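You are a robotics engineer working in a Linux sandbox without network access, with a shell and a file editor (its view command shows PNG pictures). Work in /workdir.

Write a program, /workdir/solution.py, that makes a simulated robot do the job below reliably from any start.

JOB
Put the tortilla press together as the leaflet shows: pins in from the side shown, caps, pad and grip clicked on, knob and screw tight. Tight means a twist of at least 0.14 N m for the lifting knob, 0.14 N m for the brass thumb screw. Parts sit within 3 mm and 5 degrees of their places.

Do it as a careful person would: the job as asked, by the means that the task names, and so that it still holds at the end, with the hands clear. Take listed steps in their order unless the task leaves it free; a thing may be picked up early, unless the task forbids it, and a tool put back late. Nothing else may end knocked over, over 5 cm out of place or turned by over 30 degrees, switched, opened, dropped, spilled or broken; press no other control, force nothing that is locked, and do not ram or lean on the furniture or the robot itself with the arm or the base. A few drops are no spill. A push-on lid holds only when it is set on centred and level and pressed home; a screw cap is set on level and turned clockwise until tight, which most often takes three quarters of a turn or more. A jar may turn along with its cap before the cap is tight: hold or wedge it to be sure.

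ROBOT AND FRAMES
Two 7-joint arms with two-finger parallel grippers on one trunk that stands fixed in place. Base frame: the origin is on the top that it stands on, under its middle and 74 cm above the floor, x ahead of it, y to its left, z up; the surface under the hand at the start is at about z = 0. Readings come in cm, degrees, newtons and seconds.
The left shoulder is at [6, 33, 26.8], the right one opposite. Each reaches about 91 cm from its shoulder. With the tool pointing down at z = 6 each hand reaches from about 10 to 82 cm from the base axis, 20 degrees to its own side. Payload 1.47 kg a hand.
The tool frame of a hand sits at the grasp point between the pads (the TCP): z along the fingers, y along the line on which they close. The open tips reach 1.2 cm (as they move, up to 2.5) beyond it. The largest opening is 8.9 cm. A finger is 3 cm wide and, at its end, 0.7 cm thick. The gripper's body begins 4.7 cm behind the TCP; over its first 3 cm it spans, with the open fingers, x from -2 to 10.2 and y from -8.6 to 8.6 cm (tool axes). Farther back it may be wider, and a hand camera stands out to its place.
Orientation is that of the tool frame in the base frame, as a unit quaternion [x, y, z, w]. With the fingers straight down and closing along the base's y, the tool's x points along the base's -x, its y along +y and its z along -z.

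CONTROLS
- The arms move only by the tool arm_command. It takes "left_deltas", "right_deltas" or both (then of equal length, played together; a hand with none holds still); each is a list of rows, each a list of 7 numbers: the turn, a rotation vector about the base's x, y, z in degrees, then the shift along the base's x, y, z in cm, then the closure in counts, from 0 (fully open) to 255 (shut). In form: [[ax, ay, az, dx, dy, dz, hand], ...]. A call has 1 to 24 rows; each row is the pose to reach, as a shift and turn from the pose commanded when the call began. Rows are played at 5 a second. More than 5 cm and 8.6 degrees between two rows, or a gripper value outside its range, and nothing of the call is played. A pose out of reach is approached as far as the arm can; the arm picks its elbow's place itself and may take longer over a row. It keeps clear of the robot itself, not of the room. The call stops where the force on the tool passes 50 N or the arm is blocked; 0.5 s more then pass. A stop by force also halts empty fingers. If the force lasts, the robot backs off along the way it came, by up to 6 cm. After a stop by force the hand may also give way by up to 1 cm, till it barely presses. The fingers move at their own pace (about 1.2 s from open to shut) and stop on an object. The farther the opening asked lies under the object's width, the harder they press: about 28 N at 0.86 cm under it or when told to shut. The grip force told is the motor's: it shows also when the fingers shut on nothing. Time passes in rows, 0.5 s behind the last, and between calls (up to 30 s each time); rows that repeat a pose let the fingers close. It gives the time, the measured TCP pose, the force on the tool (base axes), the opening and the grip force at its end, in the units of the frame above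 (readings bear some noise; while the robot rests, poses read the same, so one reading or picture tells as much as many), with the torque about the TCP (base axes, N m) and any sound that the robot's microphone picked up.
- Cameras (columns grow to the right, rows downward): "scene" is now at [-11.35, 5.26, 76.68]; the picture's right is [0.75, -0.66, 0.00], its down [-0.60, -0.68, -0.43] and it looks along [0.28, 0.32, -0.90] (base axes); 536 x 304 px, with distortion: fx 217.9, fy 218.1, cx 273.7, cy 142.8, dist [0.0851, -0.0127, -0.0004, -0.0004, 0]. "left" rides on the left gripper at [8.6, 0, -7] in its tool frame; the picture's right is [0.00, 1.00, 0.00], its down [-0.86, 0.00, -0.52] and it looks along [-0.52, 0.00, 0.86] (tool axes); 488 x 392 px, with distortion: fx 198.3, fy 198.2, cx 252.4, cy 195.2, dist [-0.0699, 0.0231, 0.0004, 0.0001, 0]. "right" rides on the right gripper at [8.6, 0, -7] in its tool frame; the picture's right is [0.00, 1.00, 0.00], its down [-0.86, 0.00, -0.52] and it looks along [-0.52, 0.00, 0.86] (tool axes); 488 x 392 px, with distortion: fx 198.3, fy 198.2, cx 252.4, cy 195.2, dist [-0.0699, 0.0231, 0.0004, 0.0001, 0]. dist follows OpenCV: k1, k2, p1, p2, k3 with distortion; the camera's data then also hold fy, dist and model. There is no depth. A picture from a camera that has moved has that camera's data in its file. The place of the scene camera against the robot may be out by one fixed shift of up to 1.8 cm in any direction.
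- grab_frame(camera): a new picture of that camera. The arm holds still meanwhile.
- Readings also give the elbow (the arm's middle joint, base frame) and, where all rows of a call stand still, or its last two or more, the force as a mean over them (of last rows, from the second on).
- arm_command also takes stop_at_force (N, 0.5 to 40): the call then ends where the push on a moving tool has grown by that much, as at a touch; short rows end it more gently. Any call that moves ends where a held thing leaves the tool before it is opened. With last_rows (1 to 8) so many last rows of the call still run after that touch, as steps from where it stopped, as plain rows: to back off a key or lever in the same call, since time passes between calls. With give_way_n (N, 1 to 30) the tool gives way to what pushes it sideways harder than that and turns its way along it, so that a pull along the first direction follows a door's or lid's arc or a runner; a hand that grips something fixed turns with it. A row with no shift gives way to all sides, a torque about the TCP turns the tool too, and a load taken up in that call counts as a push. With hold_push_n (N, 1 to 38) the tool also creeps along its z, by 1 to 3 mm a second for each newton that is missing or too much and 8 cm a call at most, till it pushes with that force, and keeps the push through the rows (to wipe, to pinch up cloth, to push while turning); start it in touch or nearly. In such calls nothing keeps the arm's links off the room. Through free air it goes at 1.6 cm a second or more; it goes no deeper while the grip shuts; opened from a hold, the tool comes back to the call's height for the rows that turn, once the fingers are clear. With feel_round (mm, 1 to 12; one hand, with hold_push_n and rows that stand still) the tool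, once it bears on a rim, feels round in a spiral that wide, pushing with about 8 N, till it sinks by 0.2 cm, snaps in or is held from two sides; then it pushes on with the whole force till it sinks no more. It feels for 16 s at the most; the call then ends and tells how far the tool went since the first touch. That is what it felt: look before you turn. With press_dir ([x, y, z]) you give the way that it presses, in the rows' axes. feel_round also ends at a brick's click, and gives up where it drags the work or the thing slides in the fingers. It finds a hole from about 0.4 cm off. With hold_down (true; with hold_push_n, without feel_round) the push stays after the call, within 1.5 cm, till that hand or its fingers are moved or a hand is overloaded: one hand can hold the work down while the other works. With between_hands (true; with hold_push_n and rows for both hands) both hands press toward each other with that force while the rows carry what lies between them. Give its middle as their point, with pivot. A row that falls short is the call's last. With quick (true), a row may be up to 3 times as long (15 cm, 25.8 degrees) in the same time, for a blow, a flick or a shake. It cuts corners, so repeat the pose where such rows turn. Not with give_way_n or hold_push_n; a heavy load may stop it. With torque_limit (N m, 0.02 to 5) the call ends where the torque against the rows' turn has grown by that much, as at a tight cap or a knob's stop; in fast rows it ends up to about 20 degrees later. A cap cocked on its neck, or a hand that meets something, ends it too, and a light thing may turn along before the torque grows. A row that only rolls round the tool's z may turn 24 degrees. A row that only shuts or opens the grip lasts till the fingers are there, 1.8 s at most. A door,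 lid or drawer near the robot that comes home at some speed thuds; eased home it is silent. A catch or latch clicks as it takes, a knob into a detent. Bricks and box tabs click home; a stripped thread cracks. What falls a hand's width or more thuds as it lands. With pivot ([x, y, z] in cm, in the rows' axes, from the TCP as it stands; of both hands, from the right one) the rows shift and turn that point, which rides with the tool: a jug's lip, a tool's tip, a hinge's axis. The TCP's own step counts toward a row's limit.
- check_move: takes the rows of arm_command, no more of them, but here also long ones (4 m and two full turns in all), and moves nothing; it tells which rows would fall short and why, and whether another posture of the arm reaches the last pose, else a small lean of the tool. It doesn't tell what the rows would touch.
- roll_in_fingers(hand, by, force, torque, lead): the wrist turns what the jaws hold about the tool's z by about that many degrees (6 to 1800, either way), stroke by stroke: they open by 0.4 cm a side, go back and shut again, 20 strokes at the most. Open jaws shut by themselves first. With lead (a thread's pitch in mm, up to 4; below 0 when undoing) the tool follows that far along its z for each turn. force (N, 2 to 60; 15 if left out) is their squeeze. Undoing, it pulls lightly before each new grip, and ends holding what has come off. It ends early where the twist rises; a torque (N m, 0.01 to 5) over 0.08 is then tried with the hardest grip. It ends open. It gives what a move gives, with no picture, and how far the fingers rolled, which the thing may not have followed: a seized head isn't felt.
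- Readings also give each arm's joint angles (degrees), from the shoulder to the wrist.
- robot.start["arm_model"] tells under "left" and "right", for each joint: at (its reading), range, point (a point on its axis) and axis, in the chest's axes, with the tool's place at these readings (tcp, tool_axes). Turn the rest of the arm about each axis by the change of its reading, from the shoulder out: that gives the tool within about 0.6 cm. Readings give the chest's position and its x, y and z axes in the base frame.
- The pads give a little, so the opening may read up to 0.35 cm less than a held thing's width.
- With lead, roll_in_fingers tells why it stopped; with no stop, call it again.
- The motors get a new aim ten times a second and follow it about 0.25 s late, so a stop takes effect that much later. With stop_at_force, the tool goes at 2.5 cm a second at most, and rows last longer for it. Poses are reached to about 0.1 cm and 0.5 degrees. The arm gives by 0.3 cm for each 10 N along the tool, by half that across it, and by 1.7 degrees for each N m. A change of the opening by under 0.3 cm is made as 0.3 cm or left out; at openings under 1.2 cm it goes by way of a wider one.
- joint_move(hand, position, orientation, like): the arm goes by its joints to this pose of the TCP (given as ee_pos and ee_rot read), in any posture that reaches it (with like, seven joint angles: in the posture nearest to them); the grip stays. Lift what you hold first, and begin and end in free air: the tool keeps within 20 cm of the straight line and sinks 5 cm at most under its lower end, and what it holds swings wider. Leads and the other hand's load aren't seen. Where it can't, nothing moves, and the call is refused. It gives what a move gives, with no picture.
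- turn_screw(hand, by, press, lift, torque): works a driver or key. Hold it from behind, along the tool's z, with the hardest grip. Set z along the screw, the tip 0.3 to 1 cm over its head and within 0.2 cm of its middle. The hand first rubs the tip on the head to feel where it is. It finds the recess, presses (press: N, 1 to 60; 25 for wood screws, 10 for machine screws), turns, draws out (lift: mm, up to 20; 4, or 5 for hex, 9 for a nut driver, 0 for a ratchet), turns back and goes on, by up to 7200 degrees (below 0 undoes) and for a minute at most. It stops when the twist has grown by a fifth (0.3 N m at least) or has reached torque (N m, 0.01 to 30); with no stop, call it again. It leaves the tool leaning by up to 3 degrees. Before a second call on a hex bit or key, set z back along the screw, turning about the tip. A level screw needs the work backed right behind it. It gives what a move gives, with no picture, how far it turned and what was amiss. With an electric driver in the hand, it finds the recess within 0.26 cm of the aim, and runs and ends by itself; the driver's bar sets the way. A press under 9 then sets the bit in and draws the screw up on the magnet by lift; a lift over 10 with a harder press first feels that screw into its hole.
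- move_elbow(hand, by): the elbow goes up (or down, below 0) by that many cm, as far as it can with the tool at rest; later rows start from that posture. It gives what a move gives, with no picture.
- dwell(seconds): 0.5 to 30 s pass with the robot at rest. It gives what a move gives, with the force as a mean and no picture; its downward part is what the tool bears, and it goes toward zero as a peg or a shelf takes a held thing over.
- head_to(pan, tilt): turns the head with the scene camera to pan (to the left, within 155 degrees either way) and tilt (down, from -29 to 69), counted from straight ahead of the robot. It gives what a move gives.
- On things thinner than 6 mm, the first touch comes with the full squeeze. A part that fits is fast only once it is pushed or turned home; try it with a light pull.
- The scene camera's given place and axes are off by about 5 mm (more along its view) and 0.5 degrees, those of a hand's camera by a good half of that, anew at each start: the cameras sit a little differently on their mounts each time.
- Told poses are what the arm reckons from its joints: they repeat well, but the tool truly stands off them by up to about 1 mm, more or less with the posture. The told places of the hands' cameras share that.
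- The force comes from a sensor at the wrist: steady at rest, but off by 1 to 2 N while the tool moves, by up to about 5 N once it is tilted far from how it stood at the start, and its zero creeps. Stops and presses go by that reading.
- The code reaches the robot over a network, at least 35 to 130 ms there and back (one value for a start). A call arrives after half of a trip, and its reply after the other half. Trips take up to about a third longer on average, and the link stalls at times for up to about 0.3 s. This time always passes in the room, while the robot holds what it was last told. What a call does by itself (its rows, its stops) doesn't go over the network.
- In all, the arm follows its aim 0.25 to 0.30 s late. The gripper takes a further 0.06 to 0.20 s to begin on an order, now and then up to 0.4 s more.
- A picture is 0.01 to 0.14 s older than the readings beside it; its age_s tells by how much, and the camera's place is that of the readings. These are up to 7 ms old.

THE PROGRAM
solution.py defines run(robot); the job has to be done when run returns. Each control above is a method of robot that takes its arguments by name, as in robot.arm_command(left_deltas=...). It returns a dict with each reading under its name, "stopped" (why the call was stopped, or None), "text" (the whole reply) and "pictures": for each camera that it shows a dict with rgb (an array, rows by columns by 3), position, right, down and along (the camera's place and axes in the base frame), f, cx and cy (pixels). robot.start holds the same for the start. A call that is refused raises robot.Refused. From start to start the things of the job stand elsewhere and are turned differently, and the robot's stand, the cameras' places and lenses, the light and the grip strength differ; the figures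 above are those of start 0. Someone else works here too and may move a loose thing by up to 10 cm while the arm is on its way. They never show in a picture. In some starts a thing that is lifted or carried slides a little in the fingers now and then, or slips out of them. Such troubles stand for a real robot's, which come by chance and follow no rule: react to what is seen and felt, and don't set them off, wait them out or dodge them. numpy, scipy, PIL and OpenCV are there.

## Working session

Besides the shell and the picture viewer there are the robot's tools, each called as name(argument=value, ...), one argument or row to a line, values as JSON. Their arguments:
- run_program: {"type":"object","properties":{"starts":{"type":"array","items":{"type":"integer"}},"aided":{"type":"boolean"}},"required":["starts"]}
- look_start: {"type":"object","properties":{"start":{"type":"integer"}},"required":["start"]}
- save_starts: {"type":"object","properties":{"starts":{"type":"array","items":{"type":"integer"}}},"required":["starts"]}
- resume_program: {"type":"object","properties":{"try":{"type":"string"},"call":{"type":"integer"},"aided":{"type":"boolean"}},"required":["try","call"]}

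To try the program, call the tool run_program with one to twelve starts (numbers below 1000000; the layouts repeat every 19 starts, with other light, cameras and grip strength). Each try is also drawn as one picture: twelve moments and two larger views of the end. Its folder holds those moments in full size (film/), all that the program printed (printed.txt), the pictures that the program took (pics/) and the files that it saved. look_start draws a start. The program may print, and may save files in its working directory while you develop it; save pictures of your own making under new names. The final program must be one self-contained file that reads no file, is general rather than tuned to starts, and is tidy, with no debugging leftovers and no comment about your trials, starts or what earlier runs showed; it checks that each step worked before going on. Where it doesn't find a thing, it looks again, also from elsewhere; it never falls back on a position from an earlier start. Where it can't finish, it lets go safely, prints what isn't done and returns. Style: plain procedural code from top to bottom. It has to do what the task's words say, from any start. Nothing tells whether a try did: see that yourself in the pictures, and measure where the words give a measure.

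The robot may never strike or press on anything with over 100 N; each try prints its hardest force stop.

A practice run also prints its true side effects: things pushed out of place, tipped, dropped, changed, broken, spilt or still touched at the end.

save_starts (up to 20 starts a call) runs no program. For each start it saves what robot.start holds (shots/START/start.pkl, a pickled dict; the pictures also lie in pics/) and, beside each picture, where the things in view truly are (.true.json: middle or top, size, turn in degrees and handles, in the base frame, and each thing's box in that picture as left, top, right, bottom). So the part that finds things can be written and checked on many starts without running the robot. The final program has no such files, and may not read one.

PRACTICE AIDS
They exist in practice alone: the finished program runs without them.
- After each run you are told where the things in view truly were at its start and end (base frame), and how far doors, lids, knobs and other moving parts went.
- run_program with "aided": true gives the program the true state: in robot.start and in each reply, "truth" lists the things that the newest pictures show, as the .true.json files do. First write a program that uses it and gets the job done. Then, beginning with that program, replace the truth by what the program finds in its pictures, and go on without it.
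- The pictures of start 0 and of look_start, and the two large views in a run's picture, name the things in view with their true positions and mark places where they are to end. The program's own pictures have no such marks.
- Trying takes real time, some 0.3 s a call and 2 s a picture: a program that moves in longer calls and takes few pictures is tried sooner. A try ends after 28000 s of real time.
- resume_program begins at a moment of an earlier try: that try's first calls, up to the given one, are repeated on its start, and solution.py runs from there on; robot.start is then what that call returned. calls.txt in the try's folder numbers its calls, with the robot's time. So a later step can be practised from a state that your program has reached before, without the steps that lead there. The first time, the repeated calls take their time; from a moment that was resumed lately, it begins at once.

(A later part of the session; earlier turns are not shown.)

run_program(
  starts=[128,129,130,131,132,133,134,135,136,137,138,139],
  aided=false,
)

```text
start 128: the program ran to its end; ended at 1089 s after 463 calls; force stops 0; side effects: none; picture: runs/059_start128/film.png
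truly, at the start (base frame, cm): press base middle [20.2, 59.0, 2.4], turned -74.0 degrees; press liner middle [42.7, 83.2, 1.2], turned -99.0 degrees; top plate middle [15.3, 83.5, 1.6], turned 125.0 degrees; press lever middle [33.7, 41.9, 3.3], turned -86.0 degrees; hinge pin middle [24.2, 31.9, 2.1], turned -176.0 degrees; hinge pin middle [29.2, 32.2, 2.1], turned -176.0 degrees; pin cap middle [24.8, 24.9, 1.6], turned -176.0 degrees; pin cap middle [29.8, 25.2, 1.6], turned -176.0 degrees; lever pad middle [9.1, 18.3, 0.7], turned -137.0 degrees; lifting knob middle [40.4, 66.7, 1.5], turned 74.0 degrees; brass thumb screw middle [16.7, 29.5, 1.3], turned 176.0 degrees; lever grip middle [41.1, 35.7, 1.9], turned -86.0 degrees; cheese cube middle [42.0, 11.3, 1.7], turned -82.0 degrees; cheese cube middle [35.5, 11.3, 1.7], turned -90.0 degrees; sausage slice middle [42.0, 17.3, 1.5], turned -82.0 degrees; skewer leaflet middle [63.4, -7.0, 13.3], turned -90.0 degrees
truly, at the end (base frame, cm): press base middle [20.2, 59.0, 2.4], turned -74.0 degrees; top plate middle [21.6, 59.3, 4.0], turned -73.0 degrees; press lever middle [19.8, 58.9, 4.9], turned -74.0 degrees; hinge pin middle [10.8, 56.8, 3.5], turned -165.0 degrees; pin cap middle [11.9, 52.7, 3.6], turned -165.0 degrees; lever pad middle [20.2, 58.9, 5.4], turned -79.0 degrees; lifting knob middle [16.6, 63.1, 5.2], turned 79.0 degrees; brass thumb screw middle [19.5, 53.5, 4.8], turned -136.0 degrees; rubber pad middle [19.8, 78.9, 0.1], turned -104.0 degrees; narrow tasting plate middle [39.0, -26.2, 0.4], turned -90.0 degrees; skewer leaflet middle [63.4, -7.0, 13.3], turned -90.0 degrees; ranch pot middle [21.5, -24.0, 2.0], turned -90.0 degrees
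pad: the pad has slipped out of the fingers
lever: the lever stops short of its seat
The press is put together.

start 129: the program ran to its end; ended at 1046 s after 440 calls; force stops 1, the hardest at 55 N; side effects: none; picture: runs/059_start129/film.png
truly, at the start (base frame, cm): press base middle [29.9, 38.1, 2.4], turned -90.0 degrees; press liner middle [42.4, 63.9, 1.2], turned 92.0 degrees; top plate middle [12.9, 56.8, 1.6], turned -88.0 degrees; press lever middle [26.7, 21.3, 3.3], turned -90.0 degrees; hinge pin middle [16.6, 11.9, 2.1], turned -180.0 degrees; hinge pin middle [21.6, 11.9, 2.1], turned -180.0 degrees; pin cap middle [16.6, 4.9, 1.6], turned 180.0 degrees; pin cap middle [21.6, 4.9, 1.6], turned 180.0 degrees; lever pad middle [47.6, 19.4, 0.7], turned 162.0 degrees; lifting knob middle [48.8, 12.7, 1.5], turned -91.0 degrees; brass thumb screw middle [50.6, 1.1, 1.3], turned -56.0 degrees; lever grip middle [33.7, 14.6, 1.9], turned -90.0 degrees; sausage slice middle [42.0, -2.7, 1.5], turned -82.0 degrees; sausage slice middle [35.5, -2.7, 1.5], turned -90.0 degrees; sausage slice middle [29.0, -2.7, 1.5], turned -98.0 degrees; cheese cube middle [42.0, -8.7, 1.7], turned -82.0 degrees
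truly, at the end (base frame, cm): press base middle [33.8, 38.1, 2.4], turned -88.0 degrees; press liner middle [33.9, 36.7, 3.4], turned -89.0 degrees; top plate middle [35.3, 38.3, 4.0], turned -89.0 degrees; press lever middle [33.4, 38.1, 4.9], turned -88.0 degrees; hinge pin middle [24.2, 38.2, 3.5], turned -178.0 degrees; pin cap middle [24.3, 34.0, 3.6], turned -178.0 degrees; pin cap middle [43.5, 34.7, 3.5], turned -178.0 degrees; lever pad middle [33.8, 38.2, 5.4], turned -167.0 degrees; lifting knob middle [31.5, 43.2, 5.2], turned -19.0 degrees; brass thumb screw middle [31.7, 33.2, 4.8], turned -44.0 degrees; lever grip middle [40.6, 38.4, 6.8], turned -88.0 degrees; skewer leaflet middle [63.4, -27.0, 13.3], turned -90.0 degrees; skewer stand middle [37.5, -27.0, 1.5], turned -90.0 degrees; narrow tasting plate middle [39.0, -46.2, 0.4], turned -90.0 degrees; steel pick middle [22.3, -31.0, 5.8], turned -90.0 degrees; steel pick middle [22.3, -27.0, 5.8], turned -90.0 degrees
The press is put together.

start 130: the program ran to its end; ended at 1089 s after 452 calls; force stops 0; side effects: none; picture: runs/059_start130/film.png
truly, at the start (base frame, cm): press base middle [30.6, 27.9, 2.4], turned -79.0 degrees; press liner middle [31.2, 50.7, 1.3], turned 178.0 degrees; top plate middle [8.9, 49.6, 1.6], turned -101.0 degrees; press lever middle [32.3, 12.4, 3.3], turned -89.0 degrees; hinge pin middle [22.3, 2.9, 2.1], turned -179.0 degrees; hinge pin middle [27.3, 3.0, 2.1], turned -179.0 degrees; pin cap middle [22.5, -4.1, 1.6], turned -179.0 degrees; pin cap middle [27.5, -4.1, 1.6], turned -179.0 degrees; lever pad middle [38.5, -2.3, 1.5], turned 97.0 degrees; lifting knob middle [11.4, 16.2, 1.5], turned 61.0 degrees; brass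 thumb screw middle [43.5, -4.8, 2.1], turned -160.0 degrees; lever grip middle [39.4, 5.9, 1.9], turned -89.0 degrees; parts board middle [33.7, 4.9, 2.6], turned -89.0 degrees; press leaflet middle [60.9, 30.8, 13.3], turned -89.0 degrees; sausage slice middle [42.0, -12.7, 1.5], turned -82.0 degrees; sausage slice middle [35.5, -12.7, 1.5], turned -90.0 degrees
truly, at the end (base frame, cm): press base middle [32.8, 28.7, 2.4], turned -86.0 degrees; press liner middle [33.0, 27.2, 3.4], turned -86.0 degrees; top plate middle [34.2, 28.8, 4.0], turned -87.0 degrees; press lever middle [32.3, 28.6, 4.9], turned -86.0 degrees; hinge pin middle [23.2, 28.5, 3.5], turned -176.0 degrees; pin cap middle [23.4, 24.2, 3.6], turned -176.0 degrees; lever pad middle [32.7, 28.7, 5.4], turned 127.0 degrees; lifting knob middle [30.2, 33.5, 5.2], turned 155.0 degrees; brass thumb screw middle [30.8, 23.6, 4.8], turned 137.0 degrees; lever grip middle [39.6, 29.1, 6.8], turned -86.0 degrees; skewer leaflet middle [63.4, -37.0, 13.3], turned -90.0 degrees; skewer stand middle [37.5, -37.0, 1.5], turned -90.0 degrees; cheese cube middle [42.0, -18.7, 1.7], turned -82.0 degrees; steel pick middle [22.3, -37.0, 5.8], turned -90.0 degrees; steel pick middle [22.3, -33.0, 5.8], turned -90.0 degrees; steel pick middle [22.3, -41.0, 5.8], turned -90.0 degrees
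The press is put together.

start 131: the program ran to its end; ended at 1156 s after 512 calls; force stops 0; side effects: none; picture: runs/059_start131/film.png
truly, at the start (base frame, cm): press base middle [24.0, 48.0, 2.4], turned -104.0 degrees; press liner middle [42.7, 70.6, 1.2], turned -97.0 degrees; top plate middle [21.3, 73.4, 1.6], turned 12.0 degrees; press lever middle [34.7, 32.0, 3.3], turned -94.0 degrees; hinge pin middle [24.0, 23.3, 2.1], turned 176.0 degrees; hinge pin middle [28.9, 23.0, 2.1], turned 176.0 degrees; pin cap middle [23.6, 16.3, 1.6], turned 176.0 degrees; pin cap middle [28.6, 15.9, 1.6], turned 176.0 degrees; lever pad middle [14.8, 29.5, 0.7], turned -68.0 degrees; lifting knob middle [7.2, 17.1, 1.5], turned 71.0 degrees; brass thumb screw middle [50.5, 20.7, 0.9], turned 67.0 degrees; lever grip middle [41.2, 24.9, 1.9], turned -94.0 degrees; sausage slice middle [35.5, 7.3, 1.5], turned -90.0 degrees; sausage slice middle [42.0, 7.3, 1.5], turned -82.0 degrees; cheese cube middle [35.5, 1.3, 1.7], turned -90.0 degrees; cheese cube middle [42.0, 1.3, 1.7], turned -82.0 degrees
truly, at the end (base frame, cm): press base middle [32.0, 49.2, 2.4], turned -103.0 degrees; press liner middle [31.8, 47.7, 3.4], turned -103.0 degrees; top plate middle [33.4, 48.9, 4.0], turned -103.0 degrees; press lever middle [31.5, 49.3, 4.9], turned -103.0 degrees; hinge pin middle [22.7, 51.8, 3.5], turned 168.0 degrees; hinge pin middle [41.5, 47.5, 3.5], turned 167.0 degrees; pin cap middle [21.7, 47.6, 3.6], turned 167.0 degrees; lever pad middle [32.0, 49.2, 5.4], turned -19.0 degrees; lifting knob middle [31.0, 54.6, 5.2], turned -156.0 degrees; brass thumb screw middle [28.7, 44.9, 4.8], turned -156.0 degrees; lever grip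 middle [38.6, 47.7, 6.8], turned -103.0 degrees; narrow tasting plate middle [39.0, -36.2, 0.4], turned -90.0 degrees; skewer leaflet middle [63.4, -17.0, 13.3], turned -90.0 degrees; rubber pad middle [22.3, 68.4, 0.1], turned -93.0 degrees; skewer stand middle [37.5, -17.0, 1.5], turned -90.0 degrees; steel pick middle [22.3, -21.0, 5.8], turned -90.0 degrees
knob: the knob does not go in
The press is put together.

start 132: the program ran to its end; ended at 1221 s after 497 calls; force stops 0; side effects: none; picture: runs/059_start132/film.png
truly, at the start (base frame, cm): press base middle [33.9, 28.7, 2.4], turned -78.0 degrees; press liner middle [40.9, 53.4, 1.2], turned -90.0 degrees; top plate middle [20.0, 51.2, 1.6], turned -88.0 degrees; press lever middle [35.0, 11.0, 3.3], turned -88.0 degrees; hinge pin middle [25.2, 1.2, 2.1], turned -178.0 degrees; hinge pin middle [30.2, 1.4, 2.1], turned -178.0 degrees; pin cap middle [25.6, -5.8, 1.6], turned -178.0 degrees; pin cap middle [30.6, -5.6, 1.6], turned -178.0 degrees; lever pad middle [4.5, 6.5, 0.7], turned 77.0 degrees; lifting knob middle [44.7, -3.9, 2.3], turned 128.0 degrees; brass thumb screw middle [17.8, 9.9, 1.3], turned -14.0 degrees; lever grip middle [42.2, 4.6, 1.9], turned -88.0 degrees; rubber pad middle [22.5, 47.9, 0.1], turned -99.0 degrees; press leaflet middle [63.4, 27.5, 13.3], turned -90.0 degrees; sausage slice middle [42.0, -12.7, 1.5], turned -82.0 degrees; parts board middle [36.6, 3.5, 2.6], turned -88.0 degrees
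truly, at the end (base frame, cm): press base middle [34.8, 29.5, 2.4], turned -78.0 degrees; press liner middle [35.2, 28.2, 3.4], turned -78.0 degrees; top plate middle [36.3, 29.9, 4.0], turned -79.0 degrees; press lever middle [34.3, 29.4, 4.9], turned -78.0 degrees; hinge pin middle [25.3, 27.9, 3.5], turned -168.0 degrees; pin cap middle [26.2, 23.8, 3.5], turned -168.0 degrees; lever pad middle [34.8, 29.6, 5.4], turned -44.0 degrees; lifting knob middle [31.7, 34.0, 5.2], turned 132.0 degrees; brass thumb screw middle [33.7, 24.2, 4.8], turned 36.0 degrees; lever grip middle [41.5, 30.9, 6.8], turned -78.0 degrees; skewer leaflet middle [63.4, -37.0, 13.3], turned -90.0 degrees; skewer stand middle [37.5, -37.0, 1.5], turned -90.0 degrees; cheese cube middle [42.0, -18.7, 1.7], turned -82.0 degrees; steel pick middle [22.3, -33.0, 5.8], turned -90.0 degrees; steel pick middle [22.3, -37.0, 5.8], turned -90.0 degrees; steel pick middle [22.3, -41.0, 5.8], turned -90.0 degrees
grip: the grip has turned in the fingers
The press is put together.

start 133: the program ran to its end; ended at 1120 s after 481 calls; force stops 0; side effects: none; picture: runs/059_start133/film.png
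truly, at the start (base frame, cm): press base middle [36.5, 37.1, 2.4], turned -92.0 degrees; press liner middle [38.5, 61.9, 1.2], turned -91.0 degrees; top plate middle [8.0, 56.4, 1.6], turned -99.0 degrees; press lever middle [25.1, 21.9, 3.3], turned -96.0 degrees; hinge pin middle [14.0, 13.7, 2.1], turned 174.0 degrees; hinge pin middle [19.0, 13.2, 2.1], turned 174.0 degrees; pin cap middle [13.4, 6.6, 1.6], turned 174.0 degrees; pin cap middle [18.4, 6.1, 1.6], turned 174.0 degrees; lever pad middle [51.8, 4.6, 0.7], turned -106.0 degrees; lifting knob middle [46.7, 9.8, 1.5], turned -9.0 degrees; brass thumb screw middle [23.5, 9.1, 2.1], turned 122.0 degrees; lever grip middle [31.4, 14.6, 1.9], turned -96.0 degrees; sausage slice middle [42.0, -2.7, 1.5], turned -82.0 degrees; cheese cube middle [42.0, -8.7, 1.7], turned -82.0 degrees; sausage slice middle [35.5, -2.7, 1.5], turned -90.0 degrees; cheese cube middle [35.5, -8.7, 1.7], turned -90.0 degrees
truly, at the end (base frame, cm): press base middle [36.5, 37.1, 2.4], turned -92.0 degrees; press liner middle [36.5, 35.5, 3.4], turned -92.0 degrees; top plate middle [37.9, 37.1, 4.0], turned -92.0 degrees; press lever middle [36.1, 37.2, 4.9], turned -92.0 degrees; hinge pin middle [26.9, 37.8, 3.5], turned 178.0 degrees; pin cap middle [26.8, 33.5, 3.5], turned 178.0 degrees; lever pad middle [36.4, 37.1, 5.4], turned -68.0 degrees; lifting knob middle [34.4, 42.2, 5.2], turned -145.0 degrees; brass thumb screw middle [34.0, 32.2, 4.8], turned 177.0 degrees; lever grip middle [43.4, 37.0, 6.8], turned -92.0 degrees; skewer leaflet middle [63.4, -27.0, 13.3], turned -90.0 degrees; skewer stand middle [37.5, -27.0, 1.5], turned -90.0 degrees; narrow tasting plate middle [39.0, -46.2, 0.4], turned -90.0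 degrees; steel pick middle [22.3, -31.0, 5.8], turned -90.0 degrees; steel pick middle [22.3, -23.0, 5.8], turned -90.0 degrees; pick rest middle [22.5, -27.0, 1.3], turned -90.0 degrees
The press is put together.

start 134: the program ran to its end; ended at 1071 s after 471 calls; force stops 0; side effects: none; picture: runs/059_start134/film.png
truly, at the start (base frame, cm): press base middle [30.2, 26.7, 2.4], turned -85.0 degrees; press liner middle [40.3, 49.4, 1.2], turned -92.0 degrees; top plate middle [19.4, 47.5, 1.6], turned 9.0 degrees; press lever middle [28.8, 10.9, 3.3], turned -93.0 degrees; hinge pin middle [18.1, 2.2, 2.1], turned 177.0 degrees; hinge pin middle [23.1, 1.9, 2.1], turned 177.0 degrees; pin cap middle [17.7, -4.9, 1.6], turned 177.0 degrees; pin cap middle [22.7, -5.2, 1.6], turned 177.0 degrees; lever pad middle [47.5, 19.0, 0.7], turned -90.0 degrees; lifting knob middle [48.2, -0.8, 1.5], turned 64.0 degrees; brass thumb screw middle [28.3, -4.5, 2.1], turned 139.0 degrees; lever grip middle [35.3, 3.8, 1.9], turned -93.0 degrees; sausage slice middle [42.0, -12.7, 1.5], turned -82.0 degrees; sausage slice middle [35.5, -12.7, 1.5], turned -90.0 degrees; cheese cube middle [42.0, -18.7, 1.7], turned -82.0 degrees; cheese cube middle [35.5, -18.7, 1.7], turned -90.0 degrees
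truly, at the end (base frame, cm): press base middle [33.7, 26.7, 2.4], turned -93.0 degrees; press liner middle [33.6, 25.2, 3.4], turned -93.0 degrees; top plate middle [35.1, 26.5, 4.0], turned -94.0 degrees; press lever middle [33.3, 26.7, 4.9], turned -93.0 degrees; hinge pin middle [24.1, 27.7, 3.5], turned 177.0 degrees; hinge pin middle [43.3, 26.5, 3.5], turned 177.0 degrees; pin cap middle [23.9, 23.4, 3.5], turned 177.0 degrees; pin cap middle [43.0, 22.3, 3.6], turned 177.0 degrees; lever pad middle [33.6, 26.6, 5.4], turned -150.0 degrees; lifting knob middle [31.7, 31.8, 5.2], turned 124.0 degrees; brass thumb screw middle [31.1, 21.8, 4.8], turned -103.0 degrees; lever grip middle [40.6, 26.3, 6.8], turned -93.0 degrees; skewer leaflet middle [63.4, -37.0, 13.3], turned -90.0 degrees; skewer stand middle [37.5, -37.0, 1.5], turned -90.0 degrees; cheese cube middle [42.0, -18.7, 1.7], turned -82.0 degrees; steel pick middle [22.3, -37.0, 5.8], turned -90.0 degrees
The press is put together.

start 135: the program ran to its end; ended at 1034 s after 441 calls; force stops 0; side effects: none; picture: runs/059_start135/film.png
truly, at the start (base frame, cm): press base middle [27.3, 28.8, 2.4], turned 102.0 degrees; press liner middle [39.7, 51.9, 1.2], turned -97.0 degrees; top plate middle [15.4, 52.4, 1.6], turned 141.0 degrees; press lever middle [36.3, 12.0, 3.3], turned -89.0 degrees; hinge pin middle [26.2, 2.6, 2.1], turned -179.0 degrees; hinge pin middle [31.2, 2.6, 2.1], turned -179.0 degrees; pin cap middle [26.4, -4.5, 1.6], turned -179.0 degrees; pin cap middle [31.4, -4.4, 1.6], turned -179.0 degrees; lever pad middle [52.4, -10.4, 0.7], turned 86.0 degrees; lifting knob middle [19.1, 8.4, 1.5], turned 16.0 degrees; brass thumb screw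 middle [45.0, 28.5, 1.3], turned -1.0 degrees; lever grip middle [43.3, 5.5, 1.9], turned -89.0 degrees; parts board middle [37.6, 4.6, 2.6], turned -89.0 degrees; sausage slice middle [42.0, -12.7, 1.5], turned -82.0 degrees; sausage slice middle [35.5, -12.7, 1.5], turned -90.0 degrees; press leaflet middle [63.4, 27.5, 13.3], turned -90.0 degrees
truly, at the end (base frame, cm): press base middle [36.0, 38.0, 2.4], turned 117.0 degrees; press liner middle [35.2, 39.1, 3.4], turned 119.0 degrees; top plate middle [34.7, 37.2, 4.0], turned 117.0 degrees; press lever middle [36.4, 38.2, 4.9], turned 118.0 degrees; hinge pin middle [44.7, 42.1, 3.5], turned -154.0 degrees; hinge pin middle [27.6, 33.2, 3.5], turned -153.0 degrees; pin cap middle [42.8, 45.8, 3.6], turned -153.0 degrees; pin cap middle [25.7, 36.9, 3.5], turned -152.0 degrees; lever pad middle [36.0, 37.9, 5.4], turned 106.0 degrees; lifting knob middle [40.2, 34.5, 5.2], turned 98.0 degrees; brass thumb screw middle [35.7, 43.4, 4.8], turned 45.0 degrees; lever grip middle [29.9, 34.9, 6.8], turned 118.0 degrees; skewer leaflet middle [63.4, -37.0, 13.3], turned -90.0 degrees; skewer stand middle [37.5, -37.0, 1.5], turned -90.0 degrees; cheese cube middle [42.0, -18.7, 1.7], turned -82.0 degrees; steel pick middle [22.3, -37.0, 5.8], turned -90.0 degrees
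The press is put together.

start 136: the program ran to its end; ended at 1632 s after 822 calls; force stops 0; side effects: none; picture: runs/059_start136/film.png
truly, at the start (base frame, cm): press base middle [31.9, 35.1, 2.4], turned -92.0 degrees; press liner middle [36.9, 62.3, 1.2], turned -12.0 degrees; top plate middle [8.8, 59.1, 1.6], turned 179.0 degrees; press lever middle [35.2, 21.0, 3.3], turned -93.0 degrees; hinge pin middle [24.6, 12.1, 2.1], turned 177.0 degrees; hinge pin middle [29.6, 11.9, 2.1], turned 177.0 degrees; pin cap middle [24.4, 5.0, 1.6], turned 177.0 degrees; pin cap middle [29.4, 4.8, 1.6], turned 177.0 degrees; lever pad middle [13.6, 4.2, 0.7], turned -77.0 degrees; lifting knob middle [48.3, 28.8, 1.5], turned 11.0 degrees; brass thumb screw middle [16.2, 12.5, 1.3], turned 133.0 degrees; lever grip middle [41.8, 14.0, 1.9], turned -93.0 degrees; rubber pad middle [16.8, 55.7, 0.1], turned -101.0 degrees; sausage slice middle [35.5, -2.7, 1.5], turned -90.0 degrees; sausage slice middle [42.0, -2.7, 1.5], turned -82.0 degrees; parts board middle [36.1, 13.4, 2.6], turned -93.0 degrees
truly, at the end (base frame, cm): press base middle [31.9, 35.1, 2.4], turned -92.0 degrees; press liner middle [31.9, 33.6, 3.4], turned -92.0 degrees; top plate middle [33.4, 35.2, 4.0], turned -92.0 degrees; press lever middle [35.2, 20.9, 3.3], turned -92.0 degrees; hinge pin middle [24.6, 12.1, 2.1], turned 177.0 degrees; hinge pin middle [41.5, 35.2, 3.5], turned 178.0 degrees; pin cap middle [24.4, 5.0, 1.6], turned 177.0 degrees; pin cap middle [41.4, 31.0, 3.5], turned -2.0 degrees; lever pad middle [31.9, 35.3, 5.4], turned 4.0 degrees; lifting knob middle [29.9, 40.3, 5.2], turned 132.0 degrees; brass thumb screw middle [28.4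, 27.1, 1.3], turned -146.0 degrees; lever grip middle [41.9, 14.0, 1.9], turned -93.0 degrees; skewer leaflet middle [63.4, -27.0, 13.3], turned -90.0 degrees; skewer stand middle [37.5, -27.0, 1.5], turned -90.0 degrees; narrow tasting plate middle [39.0, -46.2, 0.4], turned -90.0 degrees; steel pick middle [22.3, -31.0, 5.8], turned -90.0 degrees
back cap: the back cap has slipped out of the fingers
screw: the screw is not where it was
screw: the screw can't be found
screw: the screw is not on its seat
screw: the screw can't be found
screw: the screw can't be found
screw: the screw can't be found
screw: the screw can't be found
screw: the screw can't be found
screw: the screw can't be found
screw: the screw can't be found
screw: the screw can't be found
screw: the screw can't be found
screw: the screw can't be found
screw: the screw can't be found
screw: the screw can't be found
screw: the screw can't be found
Not done: screw, lever, front pin, front cap, grip

start 137: the program ran to its end; ended at 1051 s after 438 calls; force stops 0; side effects: none; picture: runs/059_start137/film.png
truly, at the start (base frame, cm): press base middle [37.0, 27.6, 2.4], turned 74.0 degrees; press liner middle [45.0, 50.4, 1.2], turned 90.0 degrees; top plate middle [23.3, 52.1, 1.6], turned 134.0 degrees; press lever middle [31.7, 11.8, 3.3], turned -92.0 degrees; hinge pin middle [21.2, 2.9, 2.1], turned 178.0 degrees; hinge pin middle [26.2, 2.7, 2.1], turned 178.0 degrees; pin cap middle [21.0, -4.2, 1.6], turned 178.0 degrees; pin cap middle [26.0, -4.4, 1.6], turned 178.0 degrees; lever pad middle [36.4, -4.2, 1.5], turned -50.0 degrees; lifting knob middle [12.1, 0.8, 1.5], turned -12.0 degrees; brass thumb screw middle [51.4, -8.2, 1.3], turned -174.0 degrees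; lever grip middle [38.4, 4.9, 1.9], turned -92.0 degrees; parts board middle [32.7, 4.3, 2.6], turned -92.0 degrees; sausage slice middle [42.0, -12.7, 1.5], turned -82.0 degrees; sausage slice middle [35.5, -12.7, 1.5], turned -90.0 degrees; press leaflet middle [63.2, 26.2, 13.3], turned -90.0 degrees
truly, at the end (base frame, cm): press base middle [38.7, 27.3, 2.4], turned 80.0 degrees; press liner middle [38.9, 28.7, 3.4], turned 80.0 degrees; top plate middle [37.3, 27.6, 4.0], turned 80.0 degrees; press lever middle [39.1, 27.2, 4.9], turned 81.0 degrees; hinge pin middle [48.1, 25.3, 3.5], turned -9.0 degrees; hinge pin middle [29.2, 28.6, 3.5], turned -10.0 degrees; pin cap middle [48.9, 29.5, 3.6], turned -9.0 degrees; lever pad middle [38.7, 27.3, 5.4], turned -100.0 degrees; lifting knob middle [40.0, 22.0, 5.2], turned 19.0 degrees; brass thumb screw middle [41.8, 31.8, 4.8], turned -171.0 degrees; lever grip middle [31.9, 28.4, 6.8], turned 81.0 degrees; skewer leaflet middle [63.4, -37.0, 13.3], turned -90.0 degrees; skewer stand middle [37.5, -37.0, 1.5], turned -90.0 degrees; cheese cube middle [42.0, -18.7, 1.7], turned -82.0 degrees; steel pick middle [22.3, -37.0, 5.8], turned -90.0 degrees; steel pick middle [22.3, -33.0, 5.8], turned -90.0 degrees
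The press is put together.

start 138: the program ran to its end; ended at 1008 s after 415 calls; force stops 0; side effects: none; picture: runs/059_start138/film.png
truly, at the start (base frame, cm): press base middle [35.5, 47.5, 2.4], turned 180.0 degrees; press liner middle [43.0, 73.4, 1.2], turned -90.0 degrees; top plate middle [10.6, 63.7, 1.6], turned -65.0 degrees; press lever middle [34.6, 30.5, 3.3], turned -87.0 degrees; hinge pin middle [24.9, 20.6, 2.1], turned -177.0 degrees; hinge pin middle [29.9, 20.8, 2.1], turned -177.0 degrees; pin cap middle [25.4, 13.5, 1.6], turned -177.0 degrees; pin cap middle [30.4, 13.8, 1.6], turned -177.0 degrees; lifting knob middle [35.8, 18.8, 2.3], turned 94.0 degrees; brass thumb screw middle [52.0, 16.9, 1.3], turned -136.0 degrees; lever grip middle [41.9, 24.2, 1.9], turned -87.0 degrees; cheese cube middle [42.0, 1.3, 1.7], turned -82.0 degrees; sausage slice middle [42.0, 7.3, 1.5], turned -82.0 degrees; cheese cube middle [35.5, 1.3, 1.7], turned -90.0 degrees; sausage slice middle [35.5, 7.3, 1.5], turned -90.0 degrees; press leaflet middle [62.5, 52.4, 13.3], turned -90.0 degrees
truly, at the end (base frame, cm): press base middle [35.5, 47.7, 2.4], turned -180.0 degrees; press liner middle [34.0, 47.7, 3.4], turned -180.0 degrees; top plate middle [35.6, 46.2, 4.0], turned -180.0 degrees; press lever middle [35.5, 48.1, 4.9], turned -179.0 degrees; hinge pin middle [35.9, 57.3, 3.5], turned 90.0 degrees; hinge pin middle [35.9, 38.1, 3.5], turned 90.0 degrees; pin cap middle [31.7, 57.3, 3.6], turned 91.0 degrees; pin cap middle [31.7, 38.1, 3.5], turned 90.0 degrees; lever pad middle [35.6, 47.7, 5.4], turned 10.0 degrees; lifting knob middle [40.6, 49.9, 5.2], turned 179.0 degrees; brass thumb screw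 middle [30.6, 49.8, 4.8], turned -66.0 degrees; lever grip middle [35.6, 40.8, 6.8], turned -179.0 degrees; narrow tasting plate middle [39.0, -36.2, 0.4], turned -90.0 degrees; skewer leaflet middle [63.4, -17.0, 13.3], turned -90.0 degrees; skewer stand middle [37.5, -17.0, 1.5], turned -90.0 degrees; steel pick middle [22.3, -21.0, 5.8], turned -90.0 degrees
The press is put together.

start 139: the program ran to its end; ended at 1062 s after 472 calls; force stops 0; side effects: none; picture: runs/059_start139/film.png
truly, at the start (base frame, cm): press base middle [34.6, 30.3, 2.4], turned -93.0 degrees; press liner middle [41.2, 53.5, 1.2], turned 20.0 degrees; top plate middle [13.1, 52.6, 1.6], turned -100.0 degrees; press lever middle [35.3, 11.7, 3.3], turned -88.0 degrees; hinge pin middle [25.4, 2.0, 2.1], turned -178.0 degrees; hinge pin middle [30.4, 2.2, 2.1], turned -178.0 degrees; pin cap middle [25.7, -5.0, 1.6], turned -178.0 degrees; pin cap middle [30.7, -4.9, 1.6], turned -178.0 degrees; lever pad middle [49.2, 18.1, 0.7], turned 160.0 degrees; lifting knob middle [13.1, 10.5, 1.5], turned -124.0 degrees; brass thumb screw middle [34.8, 3.8, 2.1], turned -4.0 degrees; lever grip middle [42.5, 5.3, 1.9], turned -88.0 degrees; parts board middle [36.8, 4.2, 2.6], turned -88.0 degrees; sausage slice middle [35.5, -12.7, 1.5], turned -90.0 degrees; sausage slice middle [42.0, -12.7, 1.5], turned -82.0 degrees; rubber pad middle [21.3, 50.0, 0.1], turned -86.0 degrees
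truly, at the end (base frame, cm): press base middle [34.6, 30.3, 2.4], turned -93.0 degrees; press liner middle [34.5, 28.8, 3.4], turned -93.0 degrees; top plate middle [36.0, 30.2, 4.0], turned -94.0 degrees; press lever middle [34.1, 30.2, 4.9], turned -94.0 degrees; hinge pin middle [25.0, 31.3, 3.5], turned 177.0 degrees; pin cap middle [24.7, 27.1, 3.6], turned 177.0 degrees; lever pad middle [34.5, 30.3, 5.4], turned -24.0 degrees; lifting knob middle [32.7, 35.5, 5.2], turned -28.0 degrees; brass thumb screw middle [32.0, 25.5, 4.8], turned 12.0 degrees; lever grip middle [41.4, 29.8, 6.8], turned -94.0 degrees; skewer leaflet middle [63.4, -37.0, 13.3], turned -90.0 degrees; skewer stand middle [37.5, -37.0, 1.5], turned -90.0 degrees; cheese cube middle [42.0, -18.7, 1.7], turned -82.0 degrees; steel pick middle [22.3, -33.0, 5.8], turned -90.0 degrees; steel pick middle [22.3, -37.0, 5.8], turned -90.0 degrees; steel pick middle [22.3, -41.0, 5.8], turned -90.0 degrees
The press is put together.
```

View /workdir/runs/059_start136/film.png

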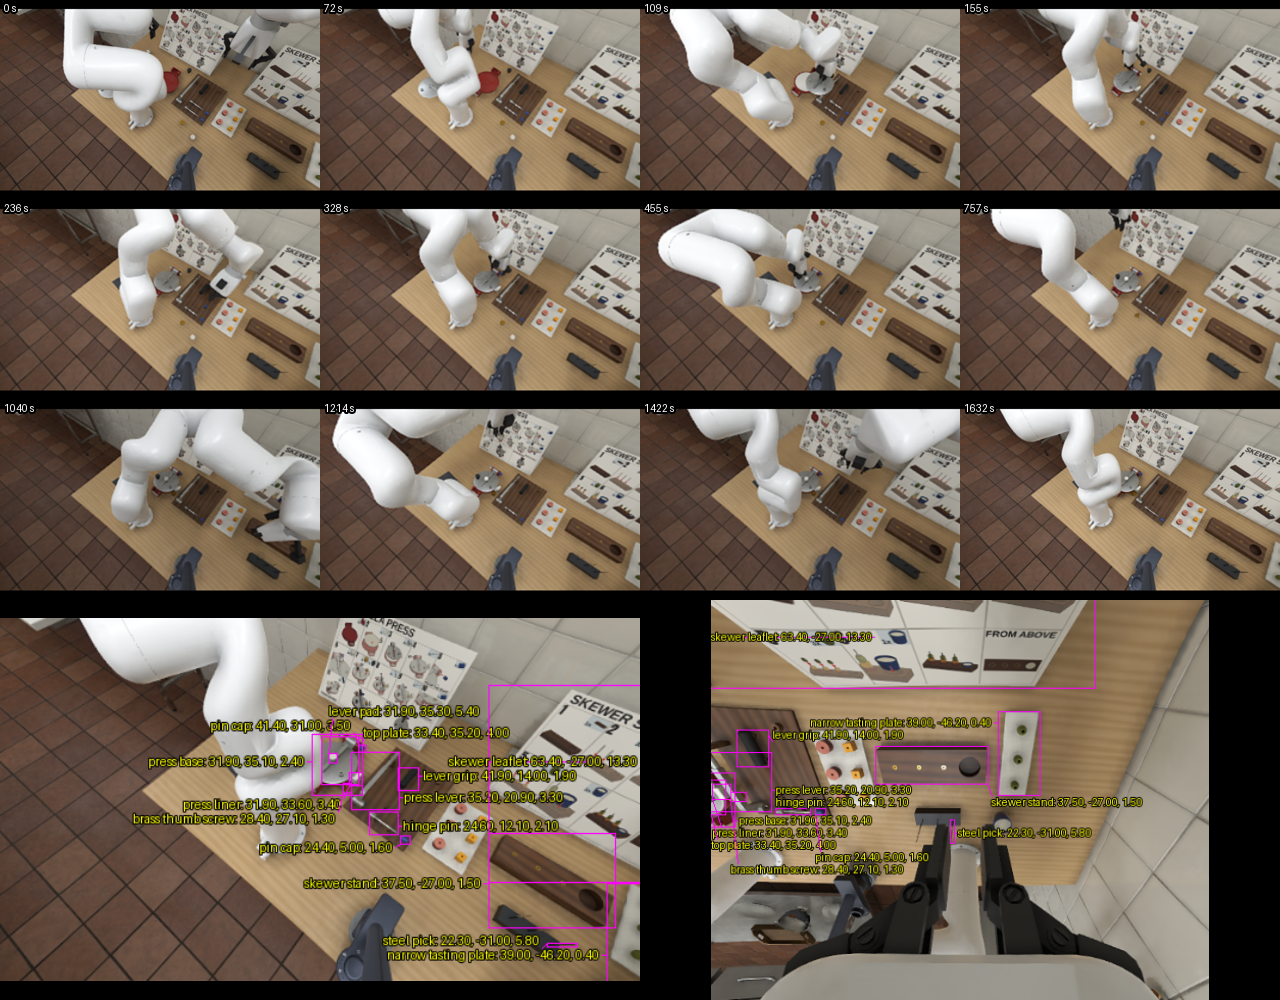

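```bash
cd /workdir; ls runs/059_start136 runs/059_start136/pics | head -150; cat dev/ul.py
```

```text
runs/059_start136:
calls.txt
film
film.png
pics
printed.txt
solution.py

runs/059_start136/pics:
000_left.json
000_left.png
000_right.json
000_right.png
000_scene.json
000_scene.png
005_right.json
005_right.png
008_right.json
008_right.png
012_right.json
012_right.png
016_left.json
016_left.png
020_left.json
020_left.png
023_left.json
023_left.png
027_left.json
027_left.png
029_left.json
029_left.png
037_left.json
037_left.png
039_left.json
039_left.png
049_left.json
049_left.png
053_left.json
053_left.png
055_left.json
055_left.png
064_left.json
064_left.png
066_left.json
066_left.png
068_left.json
068_left.png
077_left.json
077_left.png
080_left.json
080_left.png
084_left.json
084_left.png
086_left.json
086_left.png
093_left.json
093_left.png
095_left.json
095_left.png
109_left.json
109_left.png
113_left.json
113_left.png
116_left.json
116_left.png
129_left.json
129_left.png
132_left.json
132_left.png
134_left.json
134_left.png
136_left.json
136_left.png
139_left.json
139_left.png
141_left.json
141_left.png
145_left.json
145_left.png
147_left.json
147_left.png
160_left.json
160_left.png
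163_left.json
163_left.png
165_left.json
165_left.png
167_left.json
167_left.png
169_left.json
169_left.png
172_left.json
172_left.png
174_left.json
174_left.png
176_left.json
176_left.png
186_left.json
186_left.png
188_left.json
188_left.png
194_left.json
194_left.png
213_right.json
213_right.png
218_right.json
218_right.png
220_right.json
220_right.png
229_left.json
229_left.png
231_left.json
231_left.png
238_left.json
238_left.png
240_left.json
240_left.png
250_left.json
250_left.png
262_left.json
262_left.png
264_left.json
264_left.png
266_left.json
266_left.png
271_left.json
271_left.png
273_left.json
273_left.png
280_left.json
280_left.png
282_left.json
282_left.png
291_left.json
291_left.png
302_left.json
302_left.png
304_left.json
304_left.png
307_left.json
307_left.png
310_left.json
310_left.png
316_right.json
316_right.png
318_right.json
318_right.png
322_right.json
322_right.png
325_right.json
"""Views of an unlogged run: U=Plain('055_start117'); U.view(510,gap). Needs shots/START/start.pkl."""
exec(open('/workdir/dev/rl.py').read())
import json
class Plain:
    def __init__(s,name):
        s.dir='/workdir/runs/'+name; st=pickle.load(open('/workdir/shots/%s/start.pkl'%name.split('start')[1],'rb'))
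        s.rot,s.shift={},{}
        for h in HANDS:
            T=frame(st[h+'_ee_pos'],Rotation.from_quat(st[h+'_ee_rot']).as_matrix()); p=st['pictures'][h]
            s.rot[h]=T[:3,:3].T@Rotation.from_matrix(np.column_stack([p['right'],p['down'],p['along']])).as_matrix()
            s.shift[h]=np.array(p['position'])-at(T,[8.6,0,-7])
        s.files={int(os.path.basename(f).split('_')[0]):f for f in glob.glob(s.dir+'/pics/*.png') if not os.path.basename(f).startswith('000')}
        MOUNT.clear(); s.cal={}
        for h in HANDS:
            cs=[c for c in sorted(s.files) if h in s.files[c]][:3]
            s.cal[h]=[s.view(c,g) for c,g in zip(cs,(8.88,5.0,2.0))]; told=MOUNT[h]
            MOUNT[h],sh=fit_mount(s.cal[h]); print(h,'told',told[:3,3]-[8.6,0,-7],'fit',MOUNT[h][:3,3]-[8.6,0,-7],rotation_between(told,MOUNT[h]),'share %.2f'%sh)
    def view(s,c,gap,loads=()):
        f=s.files[c]; h='left' if 'left' in f else 'right'; p=json.load(open(f[:-4]+'.json')); p['rgb']=cv2.imread(f)[:,:,::-1].copy()
        R=Rotation.from_matrix(np.column_stack([p['right'],p['down'],p['along']])).as_matrix()@s.rot[h].T
        T=frame(np.array(p['position'])-s.shift[h]-R@[8.6,0,-7],R)
        return make_view(p,h,T,gap,[],list(loads))
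```

```bash
cd /workdir && sed -n 315,470p runs/059_start136/calls.txt | cut -c1-170; cat dev/mont.py
```

```text
315 713.5 s arm_command
316 713.6 s grab_frame
317 718.1 s arm_command
318 718.2 s grab_frame
319 723.2 s arm_command
320 723.3 s grab_frame
321 725.8 s arm_command
322 725.9 s grab_frame
323 730.3 s arm_command
324 730.4 s grab_frame
325 756.7 s arm_command
326 759.5 s arm_command
327 764.1 s arm_command
328 765.3 s arm_command
329 765.4 s grab_frame
330 766.6 s arm_command
331 766.7 s grab_frame
332 768.8 s arm_command
333 770.2 s arm_command
334 771.6 s arm_command
335 772.9 s arm_command
336 776.0 s arm_command
337 776.1 s grab_frame
338 778.6 s arm_command
339 778.7 s grab_frame
340 781.6 s arm_command
341 782.8 s arm_command
342 784.8 s arm_command
343 786.4 s arm_command
344 788.3 s arm_command
345 790.3 s arm_command
346 795.1 s joint_move
347 797.0 s arm_command
348 797.8 s arm_command
349 800.2 s joint_move
350 801.4 s arm_command
351 802.2 s arm_command
352 802.3 s grab_frame
353 807.5 s arm_command
354 808.7 s arm_command
355 809.7 s arm_command
356 811.5 s joint_move
357 815.3 s arm_command
358 815.4 s grab_frame
359 816.4 s arm_command
360 817.9 s joint_move
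361 820.3 s arm_command
362 820.4 s grab_frame
363 824.9 s arm_command
364 825.0 s grab_frame
365 830.5 s arm_command
366 831.5 s arm_command
367 832.9 s joint_move
368 835.2 s arm_command
369 836.8 s arm_command
370 836.8 s grab_frame
371 840.5 s arm_command
372 842.1 s arm_command
373 842.2 s grab_frame
374 843.2 s arm_command
375 844.6 s joint_move
376 846.1 s arm_command
377 847.3 s arm_command
378 847.4 s grab_frame
379 851.0 s arm_command
380 852.0 s arm_command
381 853.5 s joint_move
382 854.9 s arm_command
383 856.7 s arm_command
384 856.8 s grab_frame
385 858.9 s arm_command
386 860.5 s arm_command
387 860.5 s grab_frame
388 862.6 s arm_command
389 863.8 s arm_command
390 863.9 s grab_frame
391 868.7 s arm_command
392 870.2 s joint_move
393 872.8 s arm_command
394 872.9 s grab_frame
395 875.4 s arm_command
396 875.5 s grab_frame
397 879.9 s arm_command
398 880.0 s grab_frame
399 885.6 s arm_command
400 887.9 s arm_command
401 889.7 s arm_command
402 889.8 s grab_frame
403 891.6 s arm_command
404 893.0 s arm_command
405 893.1 s grab_frame
406 894.6 s arm_command
407 896.0 s arm_command
408 896.0 s grab_frame
409 899.7 s arm_command
410 900.7 s arm_command
411 902.5 s joint_move
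412 905.1 s arm_command
413 906.9 s arm_command
414 907.0 s grab_frame
415 909.0 s arm_command
416 910.4 s arm_command
417 910.5 s grab_frame
418 912.6 s arm_command
419 914.0 s arm_command
420 914.0 s grab_frame
421 920.4 s arm_command
422 920.5 s grab_frame
423 921.5 s arm_command
424 923.3 s joint_move
425 925.8 s arm_command
426 925.9 s grab_frame
427 930.3 s arm_command
428 930.4 s grab_frame
429 935.6 s arm_command
430 937.9 s arm_command
431 939.7 s arm_command
432 939.8 s grab_frame
433 942.0 s arm_command
434 943.4 s arm_command
435 943.5 s grab_frame
436 944.9 s arm_command
437 946.3 s arm_command
438 946.4 s grab_frame
439 950.1 s arm_command
440 951.1 s arm_command
441 952.5 s joint_move
442 954.3 s arm_command
443 956.1 s arm_command
444 956.2 s grab_frame
445 958.3 s arm_command
446 959.7 s arm_command
447 959.8 s grab_frame
448 961.8 s arm_command
449 963.2 s arm_command
450 963.3 s grab_frame
451 967.8 s arm_command
452 969.5 s joint_move
453 971.5 s arm_command
454 971.6 s grab_frame
455 974.1 s arm_command
456 974.1 s grab_frame
457 978.6 s arm_command
458 978.7 s grab_frame
459 984.9 s arm_command
460 987.1 s arm_command
461 988.9 s arm_command
462 989.0 s grab_frame
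463 992.6 s arm_command
464 994.2 s arm_command
465 994.3 s grab_frame
466 995.8 s arm_command
467 997.0 s arm_command
468 997.1 s grab_frame
469 1000.7 s arm_command
470 1001.7 s arm_command
import sys,glob,cv2,numpy as np
# mont.py out cols scale crop(x0,y0,x1,y1|all) files...
out,cols,sc,crop=sys.argv[1],int(sys.argv[2]),float(sys.argv[3]),sys.argv[4]
ims=[]
for f in sys.argv[5:]:
    im=cv2.imread(f)
    if crop!='all':
        x0,y0,x1,y1=map(int,crop.split(',')); im=im[y0:y1,x0:x1]
    im=cv2.resize(im,None,fx=sc,fy=sc,interpolation=cv2.INTER_CUBIC if sc>1 else cv2.INTER_AREA)
    cv2.putText(im,f.split('/')[-1][:-4],(5,15),0,0.5,(0,255,255),1); ims.append(im)
H=max(i.shape[0] for i in ims);W=max(i.shape[1] for i in ims)
ims=[cv2.copyMakeBorder(i,0,H-i.shape[0],0,W-i.shape[1],0) for i in ims]
while len(ims)%cols: ims.append(ims[0]*0)
cv2.imwrite(out,np.vstack([np.hstack(ims[i:i+cols]) for i in range(0,len(ims),cols)]))
```

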